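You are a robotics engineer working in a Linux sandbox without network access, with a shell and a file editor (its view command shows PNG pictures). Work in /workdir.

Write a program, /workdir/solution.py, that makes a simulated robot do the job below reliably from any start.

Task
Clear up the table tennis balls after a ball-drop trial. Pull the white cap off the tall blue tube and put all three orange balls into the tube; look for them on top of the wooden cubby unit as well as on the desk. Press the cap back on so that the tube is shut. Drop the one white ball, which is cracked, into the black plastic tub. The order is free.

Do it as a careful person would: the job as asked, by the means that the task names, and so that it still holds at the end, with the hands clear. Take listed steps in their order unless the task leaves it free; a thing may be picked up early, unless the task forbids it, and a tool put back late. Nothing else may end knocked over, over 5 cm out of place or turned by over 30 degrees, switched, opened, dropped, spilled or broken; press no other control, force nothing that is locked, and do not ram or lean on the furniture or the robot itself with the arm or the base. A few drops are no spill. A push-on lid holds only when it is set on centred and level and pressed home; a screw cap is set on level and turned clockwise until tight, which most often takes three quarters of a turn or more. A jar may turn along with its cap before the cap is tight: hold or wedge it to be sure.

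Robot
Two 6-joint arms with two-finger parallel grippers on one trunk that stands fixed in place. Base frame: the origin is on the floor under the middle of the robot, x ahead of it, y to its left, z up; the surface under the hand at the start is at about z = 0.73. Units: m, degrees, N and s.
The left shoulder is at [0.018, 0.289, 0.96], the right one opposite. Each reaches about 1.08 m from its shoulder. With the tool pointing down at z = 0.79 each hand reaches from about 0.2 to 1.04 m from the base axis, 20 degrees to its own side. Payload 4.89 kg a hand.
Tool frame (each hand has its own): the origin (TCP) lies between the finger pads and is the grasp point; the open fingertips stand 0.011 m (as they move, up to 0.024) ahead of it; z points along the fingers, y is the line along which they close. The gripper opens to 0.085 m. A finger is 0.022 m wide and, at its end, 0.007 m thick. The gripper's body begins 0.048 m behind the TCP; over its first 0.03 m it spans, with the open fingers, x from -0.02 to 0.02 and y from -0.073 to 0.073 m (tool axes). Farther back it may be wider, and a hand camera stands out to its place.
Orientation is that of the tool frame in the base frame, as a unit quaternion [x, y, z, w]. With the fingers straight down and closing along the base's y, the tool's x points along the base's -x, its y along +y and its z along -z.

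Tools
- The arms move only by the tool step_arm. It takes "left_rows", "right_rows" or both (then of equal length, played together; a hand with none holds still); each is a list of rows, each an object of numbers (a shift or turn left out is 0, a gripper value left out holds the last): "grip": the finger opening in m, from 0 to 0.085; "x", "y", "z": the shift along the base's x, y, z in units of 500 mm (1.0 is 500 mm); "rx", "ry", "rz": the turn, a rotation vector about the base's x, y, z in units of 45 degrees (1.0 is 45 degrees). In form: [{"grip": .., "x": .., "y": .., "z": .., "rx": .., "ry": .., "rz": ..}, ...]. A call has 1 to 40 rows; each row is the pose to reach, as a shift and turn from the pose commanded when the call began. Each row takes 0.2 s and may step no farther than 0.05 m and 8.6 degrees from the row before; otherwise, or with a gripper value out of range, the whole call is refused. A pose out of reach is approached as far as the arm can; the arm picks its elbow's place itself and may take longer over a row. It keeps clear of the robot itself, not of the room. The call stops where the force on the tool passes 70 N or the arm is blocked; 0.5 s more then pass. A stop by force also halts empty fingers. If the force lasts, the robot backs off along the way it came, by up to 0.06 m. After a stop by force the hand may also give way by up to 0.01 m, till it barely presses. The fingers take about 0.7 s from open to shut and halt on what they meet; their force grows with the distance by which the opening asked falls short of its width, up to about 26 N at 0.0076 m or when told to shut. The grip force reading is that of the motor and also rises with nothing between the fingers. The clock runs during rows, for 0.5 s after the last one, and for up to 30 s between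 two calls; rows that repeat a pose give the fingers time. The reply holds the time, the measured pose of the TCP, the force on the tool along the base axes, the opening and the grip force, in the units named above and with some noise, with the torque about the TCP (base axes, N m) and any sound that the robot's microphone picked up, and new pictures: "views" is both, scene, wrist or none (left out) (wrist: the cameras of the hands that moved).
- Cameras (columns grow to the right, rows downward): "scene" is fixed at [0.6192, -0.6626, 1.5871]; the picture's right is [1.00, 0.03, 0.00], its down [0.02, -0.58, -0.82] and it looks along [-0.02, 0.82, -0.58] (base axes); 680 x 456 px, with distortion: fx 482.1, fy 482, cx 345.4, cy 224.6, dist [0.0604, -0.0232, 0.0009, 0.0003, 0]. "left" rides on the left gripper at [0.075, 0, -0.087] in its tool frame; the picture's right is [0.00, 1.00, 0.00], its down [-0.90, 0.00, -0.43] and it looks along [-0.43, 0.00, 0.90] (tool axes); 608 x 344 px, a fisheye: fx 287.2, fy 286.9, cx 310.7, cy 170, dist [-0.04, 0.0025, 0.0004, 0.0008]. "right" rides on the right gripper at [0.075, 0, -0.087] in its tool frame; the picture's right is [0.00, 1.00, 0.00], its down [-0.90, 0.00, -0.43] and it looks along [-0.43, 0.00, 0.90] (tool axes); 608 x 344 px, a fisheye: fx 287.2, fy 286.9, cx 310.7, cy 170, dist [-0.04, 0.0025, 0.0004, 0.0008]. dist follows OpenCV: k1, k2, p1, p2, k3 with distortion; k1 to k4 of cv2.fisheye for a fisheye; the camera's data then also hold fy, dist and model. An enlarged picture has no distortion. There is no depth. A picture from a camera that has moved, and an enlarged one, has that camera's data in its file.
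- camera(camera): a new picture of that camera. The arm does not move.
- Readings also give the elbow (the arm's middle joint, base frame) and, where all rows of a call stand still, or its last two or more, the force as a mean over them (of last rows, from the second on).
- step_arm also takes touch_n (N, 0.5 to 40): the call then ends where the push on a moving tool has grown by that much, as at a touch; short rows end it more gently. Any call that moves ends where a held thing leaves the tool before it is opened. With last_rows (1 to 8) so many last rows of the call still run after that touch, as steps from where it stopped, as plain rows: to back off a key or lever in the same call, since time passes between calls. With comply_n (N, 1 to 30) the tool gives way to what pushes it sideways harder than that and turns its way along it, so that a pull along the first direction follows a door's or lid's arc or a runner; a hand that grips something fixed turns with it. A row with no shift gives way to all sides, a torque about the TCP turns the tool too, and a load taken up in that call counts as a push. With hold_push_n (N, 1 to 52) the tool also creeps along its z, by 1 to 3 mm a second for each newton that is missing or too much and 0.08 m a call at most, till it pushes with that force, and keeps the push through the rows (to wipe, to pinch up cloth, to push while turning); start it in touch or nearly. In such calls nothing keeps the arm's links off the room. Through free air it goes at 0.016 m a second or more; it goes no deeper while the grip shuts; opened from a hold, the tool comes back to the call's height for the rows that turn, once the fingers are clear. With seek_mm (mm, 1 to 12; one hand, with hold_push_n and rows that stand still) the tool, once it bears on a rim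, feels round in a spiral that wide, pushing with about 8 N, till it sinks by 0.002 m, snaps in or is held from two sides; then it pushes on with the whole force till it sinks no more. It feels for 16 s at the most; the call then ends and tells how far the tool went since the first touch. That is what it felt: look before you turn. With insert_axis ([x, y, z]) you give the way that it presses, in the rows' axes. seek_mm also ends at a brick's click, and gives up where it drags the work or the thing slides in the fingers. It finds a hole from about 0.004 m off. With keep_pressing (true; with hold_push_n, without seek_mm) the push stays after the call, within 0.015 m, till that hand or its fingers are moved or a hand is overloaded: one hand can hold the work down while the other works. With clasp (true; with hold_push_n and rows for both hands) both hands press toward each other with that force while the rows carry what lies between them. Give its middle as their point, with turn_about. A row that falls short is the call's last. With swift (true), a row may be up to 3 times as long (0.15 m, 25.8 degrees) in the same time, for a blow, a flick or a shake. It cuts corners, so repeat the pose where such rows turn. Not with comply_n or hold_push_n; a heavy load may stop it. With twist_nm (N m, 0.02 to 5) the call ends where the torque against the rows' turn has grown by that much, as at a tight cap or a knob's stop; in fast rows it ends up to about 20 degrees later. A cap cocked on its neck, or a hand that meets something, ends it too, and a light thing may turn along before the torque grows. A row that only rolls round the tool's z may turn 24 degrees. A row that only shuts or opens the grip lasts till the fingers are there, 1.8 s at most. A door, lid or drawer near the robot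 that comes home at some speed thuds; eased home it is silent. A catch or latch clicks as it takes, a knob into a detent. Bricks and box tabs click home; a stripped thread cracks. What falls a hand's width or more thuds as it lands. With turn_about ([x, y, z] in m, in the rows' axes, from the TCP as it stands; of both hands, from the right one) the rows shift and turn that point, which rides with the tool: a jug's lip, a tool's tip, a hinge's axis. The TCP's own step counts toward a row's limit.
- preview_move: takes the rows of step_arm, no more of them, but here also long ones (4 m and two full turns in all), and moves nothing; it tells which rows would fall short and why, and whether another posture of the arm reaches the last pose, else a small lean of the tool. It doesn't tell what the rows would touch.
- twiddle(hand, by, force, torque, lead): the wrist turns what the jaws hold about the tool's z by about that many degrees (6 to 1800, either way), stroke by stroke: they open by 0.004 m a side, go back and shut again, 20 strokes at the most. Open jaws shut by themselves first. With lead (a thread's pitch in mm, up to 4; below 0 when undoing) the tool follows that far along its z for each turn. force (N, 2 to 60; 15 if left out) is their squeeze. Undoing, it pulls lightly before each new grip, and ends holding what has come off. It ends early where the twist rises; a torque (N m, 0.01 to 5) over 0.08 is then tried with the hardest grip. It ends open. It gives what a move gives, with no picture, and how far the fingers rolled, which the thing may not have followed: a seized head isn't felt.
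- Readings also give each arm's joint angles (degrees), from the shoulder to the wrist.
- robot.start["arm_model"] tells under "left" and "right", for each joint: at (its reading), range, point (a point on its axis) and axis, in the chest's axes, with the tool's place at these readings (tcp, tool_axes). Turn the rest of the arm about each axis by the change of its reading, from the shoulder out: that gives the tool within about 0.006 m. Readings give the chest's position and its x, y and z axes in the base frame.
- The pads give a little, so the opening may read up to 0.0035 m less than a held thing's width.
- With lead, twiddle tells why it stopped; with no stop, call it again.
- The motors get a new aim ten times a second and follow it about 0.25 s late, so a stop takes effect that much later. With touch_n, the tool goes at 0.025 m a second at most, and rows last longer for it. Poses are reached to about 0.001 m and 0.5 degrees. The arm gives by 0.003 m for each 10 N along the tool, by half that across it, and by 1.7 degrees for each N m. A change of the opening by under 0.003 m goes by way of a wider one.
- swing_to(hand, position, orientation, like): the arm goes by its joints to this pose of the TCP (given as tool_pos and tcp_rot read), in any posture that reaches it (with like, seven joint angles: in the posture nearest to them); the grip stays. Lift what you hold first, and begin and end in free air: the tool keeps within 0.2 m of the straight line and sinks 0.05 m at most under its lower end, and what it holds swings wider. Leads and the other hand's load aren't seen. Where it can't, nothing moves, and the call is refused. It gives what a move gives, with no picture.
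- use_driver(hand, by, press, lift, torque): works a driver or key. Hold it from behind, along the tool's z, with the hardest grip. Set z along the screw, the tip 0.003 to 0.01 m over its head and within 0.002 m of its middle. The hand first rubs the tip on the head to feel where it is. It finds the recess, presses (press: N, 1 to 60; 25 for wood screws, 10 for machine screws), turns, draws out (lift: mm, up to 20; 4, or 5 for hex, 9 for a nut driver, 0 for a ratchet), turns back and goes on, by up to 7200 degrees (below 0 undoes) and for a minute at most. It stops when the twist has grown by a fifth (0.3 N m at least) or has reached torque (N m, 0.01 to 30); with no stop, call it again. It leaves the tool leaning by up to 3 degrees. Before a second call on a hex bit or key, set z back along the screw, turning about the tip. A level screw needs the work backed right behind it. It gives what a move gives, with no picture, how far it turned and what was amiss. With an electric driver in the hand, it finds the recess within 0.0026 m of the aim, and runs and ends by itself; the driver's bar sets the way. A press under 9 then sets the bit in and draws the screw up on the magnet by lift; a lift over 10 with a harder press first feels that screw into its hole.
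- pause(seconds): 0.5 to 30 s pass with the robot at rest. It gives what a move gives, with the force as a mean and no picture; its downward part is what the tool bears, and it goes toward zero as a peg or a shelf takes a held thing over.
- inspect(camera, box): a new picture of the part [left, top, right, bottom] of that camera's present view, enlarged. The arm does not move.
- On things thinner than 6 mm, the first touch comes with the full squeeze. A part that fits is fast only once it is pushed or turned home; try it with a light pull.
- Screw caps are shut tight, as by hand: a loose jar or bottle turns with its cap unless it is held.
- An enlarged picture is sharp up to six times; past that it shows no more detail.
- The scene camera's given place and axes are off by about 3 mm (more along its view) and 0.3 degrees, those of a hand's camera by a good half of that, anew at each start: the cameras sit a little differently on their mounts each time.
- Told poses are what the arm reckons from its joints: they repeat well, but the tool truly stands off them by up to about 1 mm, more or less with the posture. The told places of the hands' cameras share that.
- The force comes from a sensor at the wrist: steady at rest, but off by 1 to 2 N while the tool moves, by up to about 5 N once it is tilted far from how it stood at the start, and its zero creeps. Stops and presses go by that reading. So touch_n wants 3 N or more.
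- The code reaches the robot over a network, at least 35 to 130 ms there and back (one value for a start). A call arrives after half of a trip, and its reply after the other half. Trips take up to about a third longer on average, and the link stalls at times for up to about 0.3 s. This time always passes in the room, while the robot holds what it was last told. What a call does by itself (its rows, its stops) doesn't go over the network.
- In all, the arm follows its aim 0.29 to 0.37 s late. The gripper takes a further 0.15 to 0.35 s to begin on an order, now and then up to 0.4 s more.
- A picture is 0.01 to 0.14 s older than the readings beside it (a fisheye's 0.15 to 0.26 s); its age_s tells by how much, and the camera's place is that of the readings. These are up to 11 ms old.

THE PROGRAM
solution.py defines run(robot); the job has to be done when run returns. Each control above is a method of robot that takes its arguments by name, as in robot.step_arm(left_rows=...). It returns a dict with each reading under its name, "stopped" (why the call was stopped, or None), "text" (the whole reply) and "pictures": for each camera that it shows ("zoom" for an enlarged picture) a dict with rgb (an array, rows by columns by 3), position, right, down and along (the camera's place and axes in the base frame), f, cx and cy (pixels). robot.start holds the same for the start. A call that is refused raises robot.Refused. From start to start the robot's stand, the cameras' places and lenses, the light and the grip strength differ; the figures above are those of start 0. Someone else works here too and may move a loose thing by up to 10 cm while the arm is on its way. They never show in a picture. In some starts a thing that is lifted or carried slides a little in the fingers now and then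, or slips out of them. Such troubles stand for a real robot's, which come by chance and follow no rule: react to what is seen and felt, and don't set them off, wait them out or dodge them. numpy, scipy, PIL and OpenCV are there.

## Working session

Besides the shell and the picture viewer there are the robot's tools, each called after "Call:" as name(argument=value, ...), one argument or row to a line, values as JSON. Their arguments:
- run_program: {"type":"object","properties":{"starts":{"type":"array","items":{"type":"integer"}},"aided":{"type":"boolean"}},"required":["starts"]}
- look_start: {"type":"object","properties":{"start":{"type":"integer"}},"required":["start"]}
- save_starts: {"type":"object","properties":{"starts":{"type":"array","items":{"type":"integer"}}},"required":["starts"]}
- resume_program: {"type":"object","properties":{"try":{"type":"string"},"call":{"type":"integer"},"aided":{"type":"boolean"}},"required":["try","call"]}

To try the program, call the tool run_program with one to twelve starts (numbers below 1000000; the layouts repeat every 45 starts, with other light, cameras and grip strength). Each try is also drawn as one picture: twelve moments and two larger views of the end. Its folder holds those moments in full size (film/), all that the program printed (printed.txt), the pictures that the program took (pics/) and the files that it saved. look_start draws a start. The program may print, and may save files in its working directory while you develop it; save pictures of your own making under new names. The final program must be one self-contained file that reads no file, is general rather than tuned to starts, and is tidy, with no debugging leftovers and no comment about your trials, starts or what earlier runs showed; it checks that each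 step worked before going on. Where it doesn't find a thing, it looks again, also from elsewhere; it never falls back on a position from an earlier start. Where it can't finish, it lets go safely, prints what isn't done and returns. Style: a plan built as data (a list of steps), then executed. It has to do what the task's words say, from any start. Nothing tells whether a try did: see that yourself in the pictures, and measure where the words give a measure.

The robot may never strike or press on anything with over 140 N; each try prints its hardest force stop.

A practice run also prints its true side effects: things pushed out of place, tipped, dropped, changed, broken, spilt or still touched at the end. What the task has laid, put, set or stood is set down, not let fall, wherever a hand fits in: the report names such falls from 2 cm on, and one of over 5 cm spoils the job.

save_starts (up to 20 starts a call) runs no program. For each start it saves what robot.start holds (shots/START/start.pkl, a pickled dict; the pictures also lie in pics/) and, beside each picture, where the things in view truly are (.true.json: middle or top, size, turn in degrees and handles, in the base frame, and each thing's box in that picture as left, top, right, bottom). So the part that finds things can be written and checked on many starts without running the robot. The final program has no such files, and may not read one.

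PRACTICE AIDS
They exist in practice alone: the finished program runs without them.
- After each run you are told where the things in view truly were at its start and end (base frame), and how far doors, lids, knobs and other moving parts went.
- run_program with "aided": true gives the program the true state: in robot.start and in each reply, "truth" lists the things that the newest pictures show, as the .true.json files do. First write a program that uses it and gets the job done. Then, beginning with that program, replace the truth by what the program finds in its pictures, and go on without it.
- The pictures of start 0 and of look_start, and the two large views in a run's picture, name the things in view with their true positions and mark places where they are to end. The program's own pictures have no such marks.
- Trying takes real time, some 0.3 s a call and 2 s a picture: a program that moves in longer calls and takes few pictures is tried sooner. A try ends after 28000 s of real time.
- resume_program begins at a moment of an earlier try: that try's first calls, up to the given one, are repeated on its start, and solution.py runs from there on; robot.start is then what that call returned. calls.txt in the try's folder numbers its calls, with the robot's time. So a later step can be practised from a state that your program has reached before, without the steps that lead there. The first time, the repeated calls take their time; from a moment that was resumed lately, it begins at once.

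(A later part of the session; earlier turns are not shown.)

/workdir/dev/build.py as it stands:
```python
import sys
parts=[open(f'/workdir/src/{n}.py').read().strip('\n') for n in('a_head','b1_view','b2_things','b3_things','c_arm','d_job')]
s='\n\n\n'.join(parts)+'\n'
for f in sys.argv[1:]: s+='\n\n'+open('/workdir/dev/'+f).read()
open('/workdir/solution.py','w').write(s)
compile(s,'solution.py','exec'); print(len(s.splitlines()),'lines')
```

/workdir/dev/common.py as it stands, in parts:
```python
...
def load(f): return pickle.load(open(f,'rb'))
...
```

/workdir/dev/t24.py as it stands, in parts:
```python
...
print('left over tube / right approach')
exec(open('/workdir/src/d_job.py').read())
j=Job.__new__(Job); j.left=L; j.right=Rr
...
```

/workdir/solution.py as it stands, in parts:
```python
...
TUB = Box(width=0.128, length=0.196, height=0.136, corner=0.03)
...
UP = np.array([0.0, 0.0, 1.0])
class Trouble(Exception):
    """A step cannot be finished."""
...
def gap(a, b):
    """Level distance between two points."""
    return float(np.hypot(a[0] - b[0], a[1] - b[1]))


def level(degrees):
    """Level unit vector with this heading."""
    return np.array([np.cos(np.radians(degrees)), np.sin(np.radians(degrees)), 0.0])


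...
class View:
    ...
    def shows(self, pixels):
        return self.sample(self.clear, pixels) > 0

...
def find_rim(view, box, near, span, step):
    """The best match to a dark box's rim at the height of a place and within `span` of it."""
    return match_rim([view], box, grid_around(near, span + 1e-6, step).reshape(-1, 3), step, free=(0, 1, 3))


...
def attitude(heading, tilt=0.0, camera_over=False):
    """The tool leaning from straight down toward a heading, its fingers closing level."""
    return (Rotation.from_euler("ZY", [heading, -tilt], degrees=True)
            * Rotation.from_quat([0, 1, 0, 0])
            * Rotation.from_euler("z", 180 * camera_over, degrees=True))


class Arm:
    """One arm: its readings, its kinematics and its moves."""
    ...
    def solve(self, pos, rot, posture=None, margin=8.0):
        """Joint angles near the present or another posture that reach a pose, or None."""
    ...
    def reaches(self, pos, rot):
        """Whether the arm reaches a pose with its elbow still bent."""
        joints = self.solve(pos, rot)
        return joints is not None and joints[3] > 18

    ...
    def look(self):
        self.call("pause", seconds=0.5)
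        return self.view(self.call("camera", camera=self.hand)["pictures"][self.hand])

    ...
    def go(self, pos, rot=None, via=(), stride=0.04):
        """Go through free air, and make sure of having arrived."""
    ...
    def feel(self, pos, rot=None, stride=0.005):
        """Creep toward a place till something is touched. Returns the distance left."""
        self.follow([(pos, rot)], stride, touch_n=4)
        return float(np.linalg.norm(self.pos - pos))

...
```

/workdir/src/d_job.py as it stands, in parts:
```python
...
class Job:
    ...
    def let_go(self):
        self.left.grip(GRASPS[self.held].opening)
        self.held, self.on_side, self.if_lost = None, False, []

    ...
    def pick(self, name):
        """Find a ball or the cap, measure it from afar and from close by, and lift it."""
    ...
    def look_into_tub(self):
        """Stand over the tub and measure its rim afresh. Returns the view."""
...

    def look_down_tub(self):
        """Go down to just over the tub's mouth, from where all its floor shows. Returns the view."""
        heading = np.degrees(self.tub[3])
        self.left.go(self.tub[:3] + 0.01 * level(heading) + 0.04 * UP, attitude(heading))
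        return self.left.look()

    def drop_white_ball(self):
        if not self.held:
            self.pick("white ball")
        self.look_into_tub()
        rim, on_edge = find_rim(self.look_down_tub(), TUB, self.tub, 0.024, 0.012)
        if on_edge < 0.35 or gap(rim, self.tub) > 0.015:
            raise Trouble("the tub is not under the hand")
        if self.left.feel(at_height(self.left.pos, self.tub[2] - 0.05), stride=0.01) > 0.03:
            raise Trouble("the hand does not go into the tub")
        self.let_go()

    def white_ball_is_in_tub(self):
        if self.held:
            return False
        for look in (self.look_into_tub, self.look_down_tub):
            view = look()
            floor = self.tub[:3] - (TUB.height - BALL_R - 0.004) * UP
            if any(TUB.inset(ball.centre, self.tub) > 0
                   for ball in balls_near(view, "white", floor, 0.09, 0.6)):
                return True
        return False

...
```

Call:
run_program(
  starts=[0,1,2,3,4,5,6,7,8,9],
  aided=true,
)

```text
start 0: the program ran to its end; ended at 68 s after 42 calls; force stops 0; side effects: none; picture: runs/039_start0/film.png
truly, at the start (base frame, m): ball tube middle [0.55, -0.12, 0.797], turned -180.0 degrees; table tennis ball middle [0.992, 0.13, 1.046], turned 44.0 degrees; table tennis ball middle [0.62, 0.085, 0.754], turned -15.0 degrees; table tennis ball middle [0.635, 0.02, 0.754], turned 179.0 degrees; cracked ball middle [0.696, 0.003, 0.751], turned -83.0 degrees; plastic tub middle [0.867, 0.212, 0.956], turned -180.0 degrees
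truly, at the end (base frame, m): ball tube middle [0.55, -0.12, 0.797], turned -180.0 degrees; table tennis ball middle [0.992, 0.13, 1.046], turned 44.0 degrees; table tennis ball middle [0.62, 0.085, 0.754], turned -15.0 degrees; table tennis ball middle [0.635, 0.02, 0.754], turned 179.0 degrees; cracked ball middle [0.851, 0.215, 0.908], turned -28.0 degrees; plastic tub middle [0.867, 0.212, 0.956], turned -180.0 degrees; ball tube cap middle [0.55, -0.12, 0.868], turned -180.0 degrees; ball tray middle [0.66, 0.07, 0.746], turned 180.0 degrees
(-0.028, 0.0) look_into_tub [([-0.014, 0.002, 0.005], 0.98)]
(-0.028, 0.0) look_down_tub [([-0.014, 0.002, 0.005], 0.98), ([-0.038, 0.039, 0.003], 0.33)]
True

start 1: the program ran to its end; ended at 71 s after 42 calls; force stops 0; side effects: none; picture: runs/039_start1/film.png
truly, at the start (base frame, m): ball tube middle [0.5, -0.07, 0.797], turned -180.0 degrees; table tennis ball middle [0.942, 0.18, 1.046], turned 44.0 degrees; table tennis ball middle [0.57, 0.135, 0.754], turned -15.0 degrees; table tennis ball middle [0.585, 0.07, 0.754], turned 179.0 degrees; cracked ball middle [0.646, 0.053, 0.751], turned -83.0 degrees; plastic tub middle [0.817, 0.262, 0.956], turned -180.0 degrees; ball tube cap middle [0.5, -0.07, 0.868], turned -180.0 degrees
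truly, at the end (base frame, m): ball tube middle [0.5, -0.07, 0.797], turned -180.0 degrees; table tennis ball middle [0.942, 0.18, 1.046], turned 44.0 degrees; table tennis ball middle [0.57, 0.135, 0.754], turned -15.0 degrees; table tennis ball middle [0.585, 0.07, 0.754], turned 179.0 degrees; cracked ball middle [0.8, 0.286, 0.908], turned -33.0 degrees; plastic tub middle [0.817, 0.262, 0.956], turned 180.0 degrees; ball tube cap middle [0.5, -0.07, 0.868], turned -180.0 degrees; ball tray middle [0.61, 0.12, 0.746], turned 180.0 degrees; wooden riser middle [0.817, 0.262, 0.809], turned 180.0 degrees
(-0.028, 0.02) look_into_tub [([-0.014, 0.021, 0.004], 0.97)]
(-0.028, 0.02) look_down_tub [([-0.014, 0.021, 0.004], 0.97), ([0.009, 0.058, 0.003], 0.33), ([0.016, 0.055, 0.005], 0.33)]
True

start 2: the program ran to its end; ended at 68 s after 42 calls; force stops 0; side effects: none; picture: runs/039_start2/film.png
truly, at the start (base frame, m): ball tube middle [0.5, -0.12, 0.797], turned -180.0 degrees; table tennis ball middle [0.942, 0.13, 1.046], turned 44.0 degrees; table tennis ball middle [0.57, 0.085, 0.754], turned -15.0 degrees; table tennis ball middle [0.585, 0.02, 0.754], turned 179.0 degrees; cracked ball middle [0.646, 0.003, 0.751], turned -83.0 degrees; plastic tub middle [0.817, 0.212, 0.956], turned -180.0 degrees; ball tube cap middle [0.5, -0.12, 0.868], turned -180.0 degrees
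truly, at the end (base frame, m): ball tube middle [0.5, -0.12, 0.797], turned -180.0 degrees; table tennis ball middle [0.942, 0.13, 1.046], turned 44.0 degrees; table tennis ball middle [0.57, 0.085, 0.754], turned -15.0 degrees; table tennis ball middle [0.585, 0.02, 0.754], turned 179.0 degrees; cracked ball middle [0.795, 0.214, 0.909], turned -34.0 degrees; plastic tub middle [0.817, 0.212, 0.956], turned -180.0 degrees; ball tube cap middle [0.5, -0.12, 0.868], turned -180.0 degrees; ball tray middle [0.61, 0.07, 0.746], turned -180.0 degrees; wooden riser middle [0.817, 0.212, 0.809], turned -180.0 degrees
(-0.028, 0.0) look_into_tub [([-0.018, 0.002, 0.005], 0.84), ([-0.026, -0.037, 0.005], 0.37), ([0.02, 0.026, 0.004], 0.33), ([-0.02, -0.064, 0.005], 0.36)]
(-0.028, 0.0) look_down_tub [([-0.018, 0.001, 0.003], 0.98), ([-0.088, 0.077, 0.004], 0.33)]
True

start 3: the program crashed; ended at 59 s after 33 calls; force stops 0; side effects: none; picture: runs/039_start3/film.png
truly, at the start (base frame, m): ball tube middle [0.55, -0.12, 0.797], turned -180.0 degrees; table tennis ball middle [0.992, 0.13, 1.046], turned 44.0 degrees; table tennis ball middle [0.62, 0.085, 0.754], turned -15.0 degrees; table tennis ball middle [0.635, 0.02, 0.754], turned 179.0 degrees; cracked ball middle [0.696, 0.003, 0.751], turned -83.0 degrees; plastic tub middle [0.867, 0.212, 0.956], turned -180.0 degrees
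truly, at the end (base frame, m): ball tube middle [0.55, -0.12, 0.797], turned -180.0 degrees; table tennis ball middle [0.992, 0.13, 1.046], turned 44.0 degrees; table tennis ball middle [0.62, 0.085, 0.754], turned -15.0 degrees; table tennis ball middle [0.635, 0.02, 0.754], turned 179.0 degrees; cracked ball middle [0.891, 0.182, 0.909], turned -30.0 degrees; plastic tub middle [0.868, 0.206, 0.956], turned 180.0 degrees; wooden riser middle [0.867, 0.212, 0.809], turned 180.0 degrees; wooden cubby unit middle [1.146, 0.035, 0.878], turned -180.0 degrees; ball tray middle [0.66, 0.07, 0.746], turned 180.0 degrees; microfibre cloth middle [0.948, 0.458, 0.733], its own corners [[1.062, 0.569, 0.735], [0.845, 0.574, 0.733], [0.838, 0.354, 0.734], [1.056, 0.349, 0.733]], 100% lying open; sponge middle [0.595, 0.33, 0.746]
Traceback (most recent call last):
  File "solution.py", line 1548, in run
    left.go(at_height(left.pos, job.tub[2] + 0.05))
    ~~~~~~~^^^^^^^^^^^^^^^^^^^^^^^^^^^^^^^^^^^^^^^^
  File "solution.py", line 896, in go
    raise Trouble(f"the {self.hand} hand cannot reach its place")
<run_path>.Trouble: the left hand cannot reach its place

start 4: the program ran to its end; ended at 72 s after 42 calls; force stops 0; side effects: none; picture: runs/039_start4/film.png
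truly, at the start (base frame, m): ball tube middle [0.5, -0.07, 0.797], turned 180.0 degrees; table tennis ball middle [0.942, 0.18, 1.046], turned 44.0 degrees; table tennis ball middle [0.57, 0.135, 0.754], turned -15.0 degrees; table tennis ball middle [0.585, 0.07, 0.754], turned 179.0 degrees; cracked ball middle [0.646, 0.053, 0.751], turned -83.0 degrees; plastic tub middle [0.817, 0.262, 0.956], turned 180.0 degrees; ball tube cap middle [0.5, -0.07, 0.868], turned 180.0 degrees
truly, at the end (base frame, m): ball tube middle [0.5, -0.07, 0.797], turned 180.0 degrees; table tennis ball middle [0.942, 0.18, 1.046], turned 44.0 degrees; table tennis ball middle [0.57, 0.135, 0.754], turned -15.0 degrees; table tennis ball middle [0.585, 0.07, 0.754], turned 179.0 degrees; cracked ball middle [0.799, 0.305, 0.908], turned -34.0 degrees; plastic tub middle [0.817, 0.265, 0.956], turned 180.0 degrees; ball tube cap middle [0.5, -0.07, 0.868], turned 180.0 degrees; ball tray middle [0.61, 0.119, 0.746], turned 180.0 degrees; wooden riser middle [0.817, 0.262, 0.809], turned 180.0 degrees
truly, parts that move: glue gun trigger slides from 0 (shut) to 7 (open) mm: -0 at the start, -0 to -0 on the way, -0 at the end; glue gun power button slides from 0 (shut) to 2 (open) mm: -0 at the start, -0 to -0 on the way, -0 at the end
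(-0.028, 0.035) look_into_tub [([-0.014, 0.037, 0.004], 0.97), ([0.014, 0.005, 0.005], 0.41), ([0.02, 0.017, 0.005], 0.31)]
(-0.028, 0.035) look_down_tub [([-0.014, 0.037, 0.003], 0.95)]
True

start 5: the program ran to its end; ended at 68 s after 42 calls; force stops 0; side effects: none; picture: runs/039_start5/film.png
truly, at the start (base frame, m): ball tube middle [0.5, -0.12, 0.797], turned 180.0 degrees; table tennis ball middle [0.942, 0.13, 1.046], turned 44.0 degrees; table tennis ball middle [0.57, 0.085, 0.754], turned -15.0 degrees; table tennis ball middle [0.585, 0.02, 0.754], turned 179.0 degrees; cracked ball middle [0.646, 0.003, 0.751], turned -83.0 degrees; plastic tub middle [0.817, 0.212, 0.956], turned 180.0 degrees; ball tube cap middle [0.5, -0.12, 0.868], turned 180.0 degrees
truly, at the end (base frame, m): ball tube middle [0.5, -0.12, 0.797], turned 180.0 degrees; table tennis ball middle [0.942, 0.13, 1.046], turned 44.0 degrees; table tennis ball middle [0.57, 0.085, 0.754], turned -15.0 degrees; table tennis ball middle [0.585, 0.02, 0.754], turned 179.0 degrees; cracked ball middle [0.796, 0.251, 0.908], turned -29.0 degrees; plastic tub middle [0.816, 0.216, 0.956], turned 180.0 degrees; ball tube cap middle [0.5, -0.12, 0.868], turned 180.0 degrees; ball tray middle [0.61, 0.07, 0.746], turned 180.0 degrees; wooden riser middle [0.817, 0.212, 0.809], turned 180.0 degrees
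(-0.028, 0.035) look_into_tub [([-0.017, 0.032, 0.005], 0.94)]
(-0.028, 0.035) look_down_tub [([-0.017, 0.032, 0.003], 0.96), ([-0.008, -0.068, 0.003], 0.32)]
True

start 6: the program ran to its end; ended at 68 s after 42 calls; force stops 0; side effects: none; picture: runs/039_start6/film.png
truly, at the start (base frame, m): ball tube middle [0.55, -0.12, 0.797], turned 180.0 degrees; table tennis ball middle [0.992, 0.13, 1.046], turned 44.0 degrees; table tennis ball middle [0.62, 0.085, 0.754], turned -15.0 degrees; table tennis ball middle [0.635, 0.02, 0.754], turned 179.0 degrees; cracked ball middle [0.696, 0.003, 0.751], turned -83.0 degrees; plastic tub middle [0.867, 0.212, 0.956], turned 180.0 degrees; ball tube cap middle [0.55, -0.12, 0.868], turned 180.0 degrees
truly, at the end (base frame, m): ball tube middle [0.55, -0.12, 0.797], turned 180.0 degrees; table tennis ball middle [0.992, 0.13, 1.046], turned 44.0 degrees; table tennis ball middle [0.62, 0.085, 0.754], turned -15.0 degrees; table tennis ball middle [0.635, 0.02, 0.754], turned 179.0 degrees; cracked ball middle [0.846, 0.218, 0.908], turned -32.0 degrees; plastic tub middle [0.867, 0.212, 0.956], turned 180.0 degrees; ball tube cap middle [0.55, -0.12, 0.868], turned 180.0 degrees; ball tray middle [0.66, 0.07, 0.746], turned 180.0 degrees
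truly, parts that move: glue gun trigger slides from 0 (shut) to 7 (open) mm: -0 at the start, -0 to -0 on the way, -0 at the end
(-0.028, 0.0) look_into_tub [([-0.015, 0.008, 0.003], 0.75), ([-0.023, 0.052, 0.005], 0.36), ([-0.022, 0.06, 0.005], 0.31)]
(-0.028, 0.0) look_down_tub [([-0.014, 0.008, 0.0], 0.95)]
True

start 7: the program ran to its end; ended at 74 s after 45 calls; force stops 0; side effects: none; picture: runs/039_start7/film.png
truly, at the start (base frame, m): ball tube middle [0.5, -0.07, 0.797], turned 180.0 degrees; table tennis ball middle [0.942, 0.18, 1.046], turned 44.0 degrees; table tennis ball middle [0.57, 0.135, 0.754], turned -15.0 degrees; table tennis ball middle [0.585, 0.07, 0.754], turned 179.0 degrees; cracked ball middle [0.646, 0.053, 0.751], turned -83.0 degrees; plastic tub middle [0.817, 0.262, 0.956], turned 180.0 degrees; ball tube cap middle [0.5, -0.07, 0.868], turned 180.0 degrees
truly, at the end (base frame, m): ball tube middle [0.5, -0.07, 0.797], turned 180.0 degrees; table tennis ball middle [0.942, 0.18, 1.046], turned 44.0 degrees; table tennis ball middle [0.57, 0.135, 0.754], turned -15.0 degrees; table tennis ball middle [0.585, 0.07, 0.754], turned 179.0 degrees; cracked ball middle [0.787, 0.309, 0.908], turned 4.0 degrees; plastic tub middle [0.817, 0.264, 0.956], turned 180.0 degrees; ball tube cap middle [0.5, -0.07, 0.868], turned 180.0 degrees; ball tray middle [0.61, 0.119, 0.746], turned 180.0 degrees; wooden riser middle [0.817, 0.262, 0.809], turned 180.0 degrees
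truly, parts that move: glue gun power button slides from 0 (shut) to 2 (open) mm: -0 at the start, -0 to -0 on the way, -0 at the end
(-0.028, 0.035) look_into_tub [([-0.019, 0.043, 0.005], 0.37)]
(-0.028, 0.035) look_down_tub [([-0.027, 0.046, 0.001], 0.98), ([0.017, 0.055, 0.003], 0.33)]
True

start 8: the program ran to its end; ended at 69 s after 42 calls; force stops 0; side effects: none; picture: runs/039_start8/film.png
truly, at the start (base frame, m): ball tube middle [0.5, -0.12, 0.797], turned 180.0 degrees; table tennis ball middle [0.942, 0.13, 1.046], turned 44.0 degrees; table tennis ball middle [0.57, 0.085, 0.754], turned -15.0 degrees; table tennis ball middle [0.585, 0.02, 0.754], turned 179.0 degrees; cracked ball middle [0.646, 0.003, 0.751], turned -83.0 degrees; plastic tub middle [0.817, 0.212, 0.956], turned 180.0 degrees; ball tube cap middle [0.5, -0.12, 0.868], turned 180.0 degrees
truly, at the end (base frame, m): ball tube middle [0.5, -0.12, 0.797], turned 180.0 degrees; table tennis ball middle [0.942, 0.13, 1.046], turned 44.0 degrees; table tennis ball middle [0.57, 0.085, 0.754], turned -15.0 degrees; table tennis ball middle [0.585, 0.02, 0.754], turned 179.0 degrees; cracked ball middle [0.834, 0.255, 0.909], turned -33.0 degrees; plastic tub middle [0.818, 0.217, 0.956], turned -180.0 degrees; ball tube cap middle [0.5, -0.12, 0.868], turned 180.0 degrees; ball tray middle [0.61, 0.07, 0.746], turned -180.0 degrees; wooden riser middle [0.817, 0.212, 0.809], turned 180.0 degrees
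(0.012, 0.035) look_into_tub [([0.014, 0.04, 0.005], 0.49)]
(0.012, 0.035) look_down_tub [([0.021, 0.036, 0.003], 0.69)]
True

start 9: the program ran to its end; ended at 71 s after 42 calls; force stops 0; side effects: none; picture: runs/039_start9/film.png
truly, at the start (base frame, m): ball tube middle [0.55, -0.12, 0.797], turned 180.0 degrees; table tennis ball middle [0.992, 0.13, 1.046], turned 44.0 degrees; table tennis ball middle [0.62, 0.085, 0.754], turned -15.0 degrees; table tennis ball middle [0.635, 0.02, 0.754], turned 179.0 degrees; cracked ball middle [0.696, 0.003, 0.751], turned -83.0 degrees; plastic tub middle [0.867, 0.212, 0.956], turned 180.0 degrees; ball tube cap middle [0.55, -0.12, 0.868], turned 180.0 degrees
truly, at the end (base frame, m): ball tube middle [0.55, -0.12, 0.797], turned 180.0 degrees; table tennis ball middle [0.992, 0.13, 1.046], turned 44.0 degrees; table tennis ball middle [0.62, 0.085, 0.754], turned -15.0 degrees; table tennis ball middle [0.635, 0.02, 0.754], turned 179.0 degrees; cracked ball middle [0.889, 0.253, 0.908], turned -30.0 degrees; plastic tub middle [0.867, 0.217, 0.956], turned -180.0 degrees; ball tube cap middle [0.55, -0.12, 0.868], turned 180.0 degrees; ball tray middle [0.66, 0.07, 0.746], turned 180.0 degrees
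(0.012, 0.035) look_into_tub [([0.018, 0.032, 0.007], 0.69), ([-0.018, 0.051, 0.005], 0.38)]
(0.012, 0.035) look_down_tub [([0.02, 0.032, 0.006], 0.59)]
True
```

```bash
cd /workdir && python3 dev/build.py && grep -n "    def solve" -A34 solution.py && grep -n "    def drawn_in" -A14 solution.py && grep -n "^def measure_ball" -A36 solution.py && sed -n '/^class Arm/,/def solve/p' solution.py | sed -n 10,70p; ls shots | head -3
python3 - <<'E'
from PIL import Image, ImageDraw
import glob
o=Image.new('RGB',(4*360,2*260))
for j,s in enumerate((7,8,9,6)):
    f=sorted(glob.glob(f'runs/039_start{s}/pics/*_left.png'))
    f=f[-4:-2] if s in(7,8) else f[-3:-1]
    for i,p in enumerate(f):
        im=Image.open(p).convert('RGB').crop((130,0,490,260))
        ImageDraw.Draw(im).text((5,5),f'{s} {p[-12:]}',fill=(255,255,0))
        o.paste(im,(j*360,i*260))
o.save('dev/w039.png')
E
```

```text
1530 lines
793:    def solve(self, pos, rot, posture=None, margin=8.0):
794-        """Joint angles near the present or another posture that reach a pose, or None."""
795-        joints, goal = np.array(posture or self.posture, float), rot.as_matrix()
796-        spin = goal.T @ self.forward(joints)[1]
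797-        joints[6] += np.degrees(np.arctan2(spin[1, 0], spin[0, 0])) * -np.sign(
798-            np.dot(self.model["axis"][6], self.model["tool_axes"][2]))
799-        for _ in range(40):
800-            now, turn, points, axes = self.forward(joints)
801-            error = np.r_[pos - now, 0.3 * Rotation.from_matrix(goal @ turn.T).as_rotvec()]
802-            if np.linalg.norm(error) < 3e-4:
803-                joints[6] = (joints[6] + 180) % 360 - 180
804-                room = np.minimum(joints - self.limits[:, 0], self.limits[:, 1] - joints)
805-                return joints if room[self.JOINTS].min() >= margin else None
806-            jacobian = np.hstack([np.cross(axes, now - points), 0.3 * axes]).T
807-            step = np.degrees(np.linalg.solve(jacobian.T @ jacobian + 1e-4 * np.eye(6),
808-                                              jacobian.T @ error))
809-            joints[self.JOINTS] += step * min(1.0, 20 / np.abs(step).max())
810-        return None
811-
812-    def reaches(self, pos, rot):
813-        """Whether the arm reaches a pose with its elbow still bent."""
814-        joints = self.solve(pos, rot)
815-        return joints is not None and joints[3] > 18
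816-
817-    def drawn_in(self, pos, rot):
818-        """A place, moved toward the arm's base as far as it takes for the arm to reach it."""
819-        places = (pos - back * level(self.bearing(pos)) for back in np.arange(0, 0.2, 0.02))
820-        return next((place for place in places if self.reaches(place, rot)), pos)
821-
822-    def call(self, control, **arguments):
823-        try:
824-            reply = getattr(self.robot, control)(**arguments)
825-        except self.robot.Refused as refusal:
826-            raise Trouble(f"{control} was refused: {refusal}") from refusal
827-        self.readings.update(reply)
817:    def drawn_in(self, pos, rot):
818-        """A place, moved toward the arm's base as far as it takes for the arm to reach it."""
819-        places = (pos - back * level(self.bearing(pos)) for back in np.arange(0, 0.2, 0.02))
820-        return next((place for place in places if self.reaches(place, rot)), pos)
821-
822-    def call(self, control, **arguments):
823-        try:
824-            reply = getattr(self.robot, control)(**arguments)
825-        except self.robot.Refused as refusal:
826-            raise Trouble(f"{control} was refused: {refusal}") from refusal
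827-        self.readings.update(reply)
828-        self.heard += " ".join(line for line in reply["text"].splitlines() if "heard" in line)
829-        return reply
830-
831-    def view(self, picture):
481:def measure_ball(view, colour, guess, reach=2.5, slack=0.05):
482-    """Fit a ball near a guess to one view; its apparent size gives the distance."""
483-    name, floor = ("orange", 0.01) if colour == "orange" else ("colour", 0.006)
484-    centre, on_edge = fit([view], ball_outline, guess,
485-                          [(name, reach, floor), (name, 2.0, floor), (name, 1.5, floor)], slack=slack)
486-    quality = float(roundness(view, colour, centre) * (1 + on_edge) / 2)
487-    ray, size = unit(centre - view.origin), view.focal[0] * BALL_R
488-    distance = size / (size / np.linalg.norm(centre - view.origin) + BLUR_LOSS)
489-    across, along = 0.002 + 0.005 * distance, 0.01 * distance + 0.3 * distance ** 2 / size
490-    spread = across ** 2 * np.eye(3) + along ** 2 * np.outer(ray, ray)
491-    return Ball(colour, view.origin + distance * ray, spread, quality)
492-
493-
494-def balls_in(view, colour):
495-    """What may be balls of a colour in one view, the clearest first."""
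496-    if view.balls is None:
497-        balls = []
498-        for pixel, radius in round_spots(view):
499-            rays = view.rays(pixel + radius * np.array([[0, 0], [1, 0], [-1, 0], [0, 1], [0, -1]]))
500-            width = max(np.linalg.norm(rays[1:] - rays[0], axis=1).mean(), 1e-3)
501-            guess = view.origin + rays[0] * BALL_R / width
502-            seen = colour_at(view, guess)
503-            if seen:
504-                ball = measure_ball(view, seen, guess, max(2.5, 0.12 * radius))
505-                if ball.quality > 0.5 and colour_at(view, ball.centre) == seen:
506-                    balls.append(ball)
507-        balls.sort(key=lambda ball: -ball.quality)
508-        view.balls = [ball for i, ball in enumerate(balls) if all(ball.apart(b) > 2 for b in balls[:i])]
509-    return [ball for ball in view.balls if ball.colour == colour]
510-
511-
512-def fuse(balls):
513-    weights = [np.linalg.inv(ball.spread) for ball in balls]
514-    spread = np.linalg.inv(sum(weights))
515-    return Ball(balls[0].colour, spread @ sum(w @ b.centre for w, b in zip(weights, balls)), spread,
516-                sum(ball.quality ** 2 for ball in balls))
517-

    def __init__(self, robot, hand, readings):
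        self.robot, self.hand, self.readings = robot, hand, readings
        self.model = robot.start["arm_model"][hand]
        self.chest = np.array(robot.start["chest position"])
        self.limits = np.array(self.model["range"], float)
        self.base = self.chest + self.model["point"][0]
        self.posture = Arm.UPRIGHT
        self.mounts = []        # estimates of the camera's place in the tool frame
        self.asked = OPEN       # the opening last asked for
        self.heard = ""

    @property
    def pos(self):
        return np.array(self.readings[self.hand + "_tool_pos"])

    @property
    def rot(self):
        return Rotation.from_quat(self.readings[self.hand + "_tcp_rot"])

    @property
    def opening(self):
        return self.readings[self.hand + "_opening"]

    @property
    def gripping(self):
        """Whether something keeps the fingers from closing as far as they were asked to."""
        return self.opening > self.asked + 0.004

    def bearing(self, point):
        """Heading of a point as seen from this arm's base."""
        return float(np.degrees(np.arctan2(point[1] - self.base[1], point[0] - self.base[0])))

    def forward(self, joints):
        """Tool position and rotation matrix, and each joint's point and axis."""
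        turn, shift, points, axes = np.eye(3), self.chest, [], []
        for i in self.JOINTS:
            point, axis = np.array(self.model["point"][i]), unit(np.array(self.model["axis"][i]))
            points.append(turn @ point + shift)
            axes.append(turn @ axis)
            own = cv2.Rodrigues(axis * np.radians(joints[i] - self.model["at"][i]))[0]
            shift, turn = shift + turn @ (point - own @ point), turn @ own
        return (turn @ self.model["tcp"] + shift, turn @ np.array(self.model["tool_axes"]).T,
                np.array(points), np.array(axes))

    def solve(self, pos, rot, posture=None, margin=8.0):
0
1
10
```

View /workdir/dev/w039.png

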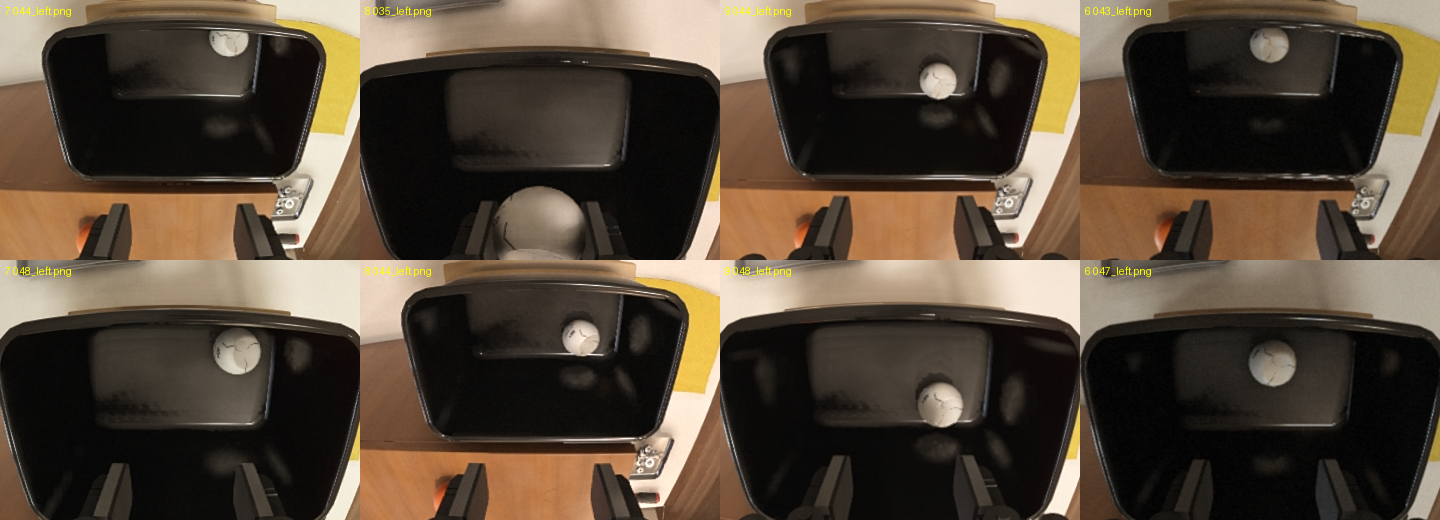

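```bash
cd /workdir && grep -n "^def roundness" -A22 solution.py; grep -n "^def colour_at" -A22 solution.py; cat > dev/reach_tub.py <<'E'
import pickle, numpy as np, sys, types
sys.path.insert(0,'/workdir')
import solution as S
for s,tub in ((0,(0.867,0.212)),(1,(0.817,0.262)),(2,(0.817,0.212))):
    st=pickle.load(open(f'/workdir/shots/{s}/start.pkl','rb'))
    arm=S.Arm(types.SimpleNamespace(start=st),'left',dict(st))
    for tilt in (0,5,8,10,15):
        out=[]
        for dx in (0,0.01,0.02,0.03,0.05,0.08):
            j=arm.solve(np.array([tub[0]+0.01+dx,tub[1],1.064]),S.attitude(0,tilt))
            out.append(None if j is None else int(j[3]))
        print(s,tilt,out)
E
python3 dev/reach_tub.py
```

```text
473:def roundness(view, colour, centres):
474-    """How clearly the view shows a ball's outline at each of some places."""
475-    outlines = ball_outline(centres, view.origin, 28)
476-    if colour == "orange":
477-        return view.match(outlines, "orange", 0.7, 0.005, signed=True)
478-    return view.match(outlines, "fine", 0.7, 0.002)
479-
480-
481-def measure_ball(view, colour, guess, reach=2.5, slack=0.05):
482-    """Fit a ball near a guess to one view; its apparent size gives the distance."""
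483-    name, floor = ("orange", 0.01) if colour == "orange" else ("colour", 0.006)
484-    centre, on_edge = fit([view], ball_outline, guess,
485-                          [(name, reach, floor), (name, 2.0, floor), (name, 1.5, floor)], slack=slack)
486-    quality = float(roundness(view, colour, centre) * (1 + on_edge) / 2)
487-    ray, size = unit(centre - view.origin), view.focal[0] * BALL_R
488-    distance = size / (size / np.linalg.norm(centre - view.origin) + BLUR_LOSS)
489-    across, along = 0.002 + 0.005 * distance, 0.01 * distance + 0.3 * distance ** 2 / size
490-    spread = across ** 2 * np.eye(3) + along ** 2 * np.outer(ray, ray)
491-    return Ball(colour, view.origin + distance * ray, spread, quality)
492-
493-
494-def balls_in(view, colour):
495-    """What may be balls of a colour in one view, the clearest first."""
457:def colour_at(view, centre):
458-    """'orange', 'white' or None for what the view shows where a ball would be."""
459-    rim = view.trace(ball_outline(centre, view.origin))[0]
460-    middle = view.project(centre)
461-    inside = np.vstack([middle + (rim - middle) * share for share in (0.25, 0.5, 0.75)])
462-    shown = view.shows(inside)
463-    if shown.mean() < 0.5:
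464-        return None
465-    red, green, blue = np.median(view.sample(view.map("colour"), inside)[shown], axis=0) + 1e-3
466-    if red > 0.15 and 0.3 < green / red < 0.85 and blue / red < 0.55:
467-        return "orange"
468-    if red > 0.18 and 0.72 < green / red < 1.15 and 0.55 < blue / red < 1.2:
469-        return "white"
470-    return None
471-
472-
473-def roundness(view, colour, centres):
474-    """How clearly the view shows a ball's outline at each of some places."""
475-    outlines = ball_outline(centres, view.origin, 28)
476-    if colour == "orange":
477-        return view.match(outlines, "orange", 0.7, 0.005, signed=True)
478-    return view.match(outlines, "fine", 0.7, 0.002)
479-
0 0 [15, None, None, None, None, None]
0 5 [30, 25, 19, None, None, None]
0 8 [37, 33, 28, 22, None, None]
0 10 [41, 37, 33, 28, 15, None]
0 15 [49, 46, 42, 39, 30, None]
1 0 [44, 41, 37, 33, 23, None]
1 5 [52, 49, 46, 43, 35, 20]
1 8 [56, 54, 51, 48, 41, 29]
1 10 [59, 56, 54, 51, 45, 33]
1 15 [65, 63, 60, 58, 52, 43]
2 0 [40, 37, 33, 28, 15, None]
2 5 [49, 46, 42, 39, 31, None]
2 8 [53, 50, 47, 44, 37, 23]
2 10 [56, 53, 50, 47, 41, 28]
2 15 [62, 60, 57, 54, 49, 39]
```

```bash
cd /workdir && python3 - <<'E'
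p='src/d_job.py'
s=open(p).read()
old=s[s.index("    def look_down_tub(self):"):s.index("    def white_ball_is_in_tub(self):")]
new='''    def look_down_tub(self):
        """Go down to just over the tub's mouth, from where all its floor shows. Returns the view."""
        left, heading = self.left, np.degrees(self.tub[3])
        over = self.tub[:3] + 0.01 * level(heading) + 0.04 * UP
        rots = [attitude(heading, tilt) for tilt in (0, 5, 10, 15)]
        left.go(over, next((rot for rot in rots if left.reaches(over, rot)), rots[-1]))
        return left.look()

    def drop_white_ball(self):
        left = self.left
        if not self.held:
            self.pick("white ball")
        self.look_into_tub()
        view = self.look_down_tub()
        rim, on_edge = find_rim(view, TUB, self.tub, 0.024, 0.012)
        if on_edge < 0.35 or gap(rim, self.tub) > 0.015:
            raise Trouble("the tub is not under the hand")
        descent = view.origin[2] - self.tub[2] - 0.037      # the camera stays clear of the rim
        if left.feel(left.pos - descent * UP, stride=0.01) > 0.03:
            raise Trouble("the hand does not go into the tub")
        self.let_go()

'''
open(p,'w').write(s.replace(old,new))
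E
python3 dev/build.py && cp solution.py dev/solution_040.py && cp -r src dev/src_040 && diff dev/solution_037.py solution.py; python3 -m pyflakes solution.py 2>/dev/null; awk 'length>112' solution.py | wc -l
```

```text
1535 lines
1244a1245,1252
>     def look_down_tub(self):
>         """Go down to just over the tub's mouth, from where all its floor shows. Returns the view."""
>         left, heading = self.left, np.degrees(self.tub[3])
>         over = self.tub[:3] + 0.01 * level(heading) + 0.04 * UP
>         rots = [attitude(heading, tilt) for tilt in (0, 5, 10, 15)]
>         left.go(over, next((rot for rot in rots if left.reaches(over, rot)), rots[-1]))
>         return left.look()
> 
1250,1253c1258,1259
<         heading = np.degrees(self.tub[3])
<         mouth = self.tub[:3] + 0.01 * level(heading)
<         left.go(mouth + 0.04 * UP, attitude(heading))
<         rim, on_edge = find_rim(left.look(), TUB, self.tub, 0.024, 0.012)
---
>         view = self.look_down_tub()
>         rim, on_edge = find_rim(view, TUB, self.tub, 0.024, 0.012)
1256c1262,1263
<         if left.feel(mouth - 0.05 * UP, stride=0.01) > 0.03:
---
>         descent = view.origin[2] - self.tub[2] - 0.037      # the camera stays clear of the rim
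>         if left.feel(left.pos - descent * UP, stride=0.01) > 0.03:
1263,1266c1270,1276
<         view = self.look_into_tub()
<         floor = self.tub[:3] - (TUB.height - BALL_R - 0.004) * UP
<         return any(TUB.inset(ball.centre, self.tub) > 0
<                    for ball in balls_near(view, "white", floor, 0.09, 0.6))
---
>         for look in (self.look_into_tub, self.look_down_tub):
>             view = look()
>             floor = self.tub[:3] - (TUB.height - BALL_R - 0.004) * UP
>             if any(TUB.inset(ball.centre, self.tub) > 0
>                    for ball in balls_near(view, "white", floor, 0.09, 0.6)):
>                 return True
>         return False
0
```

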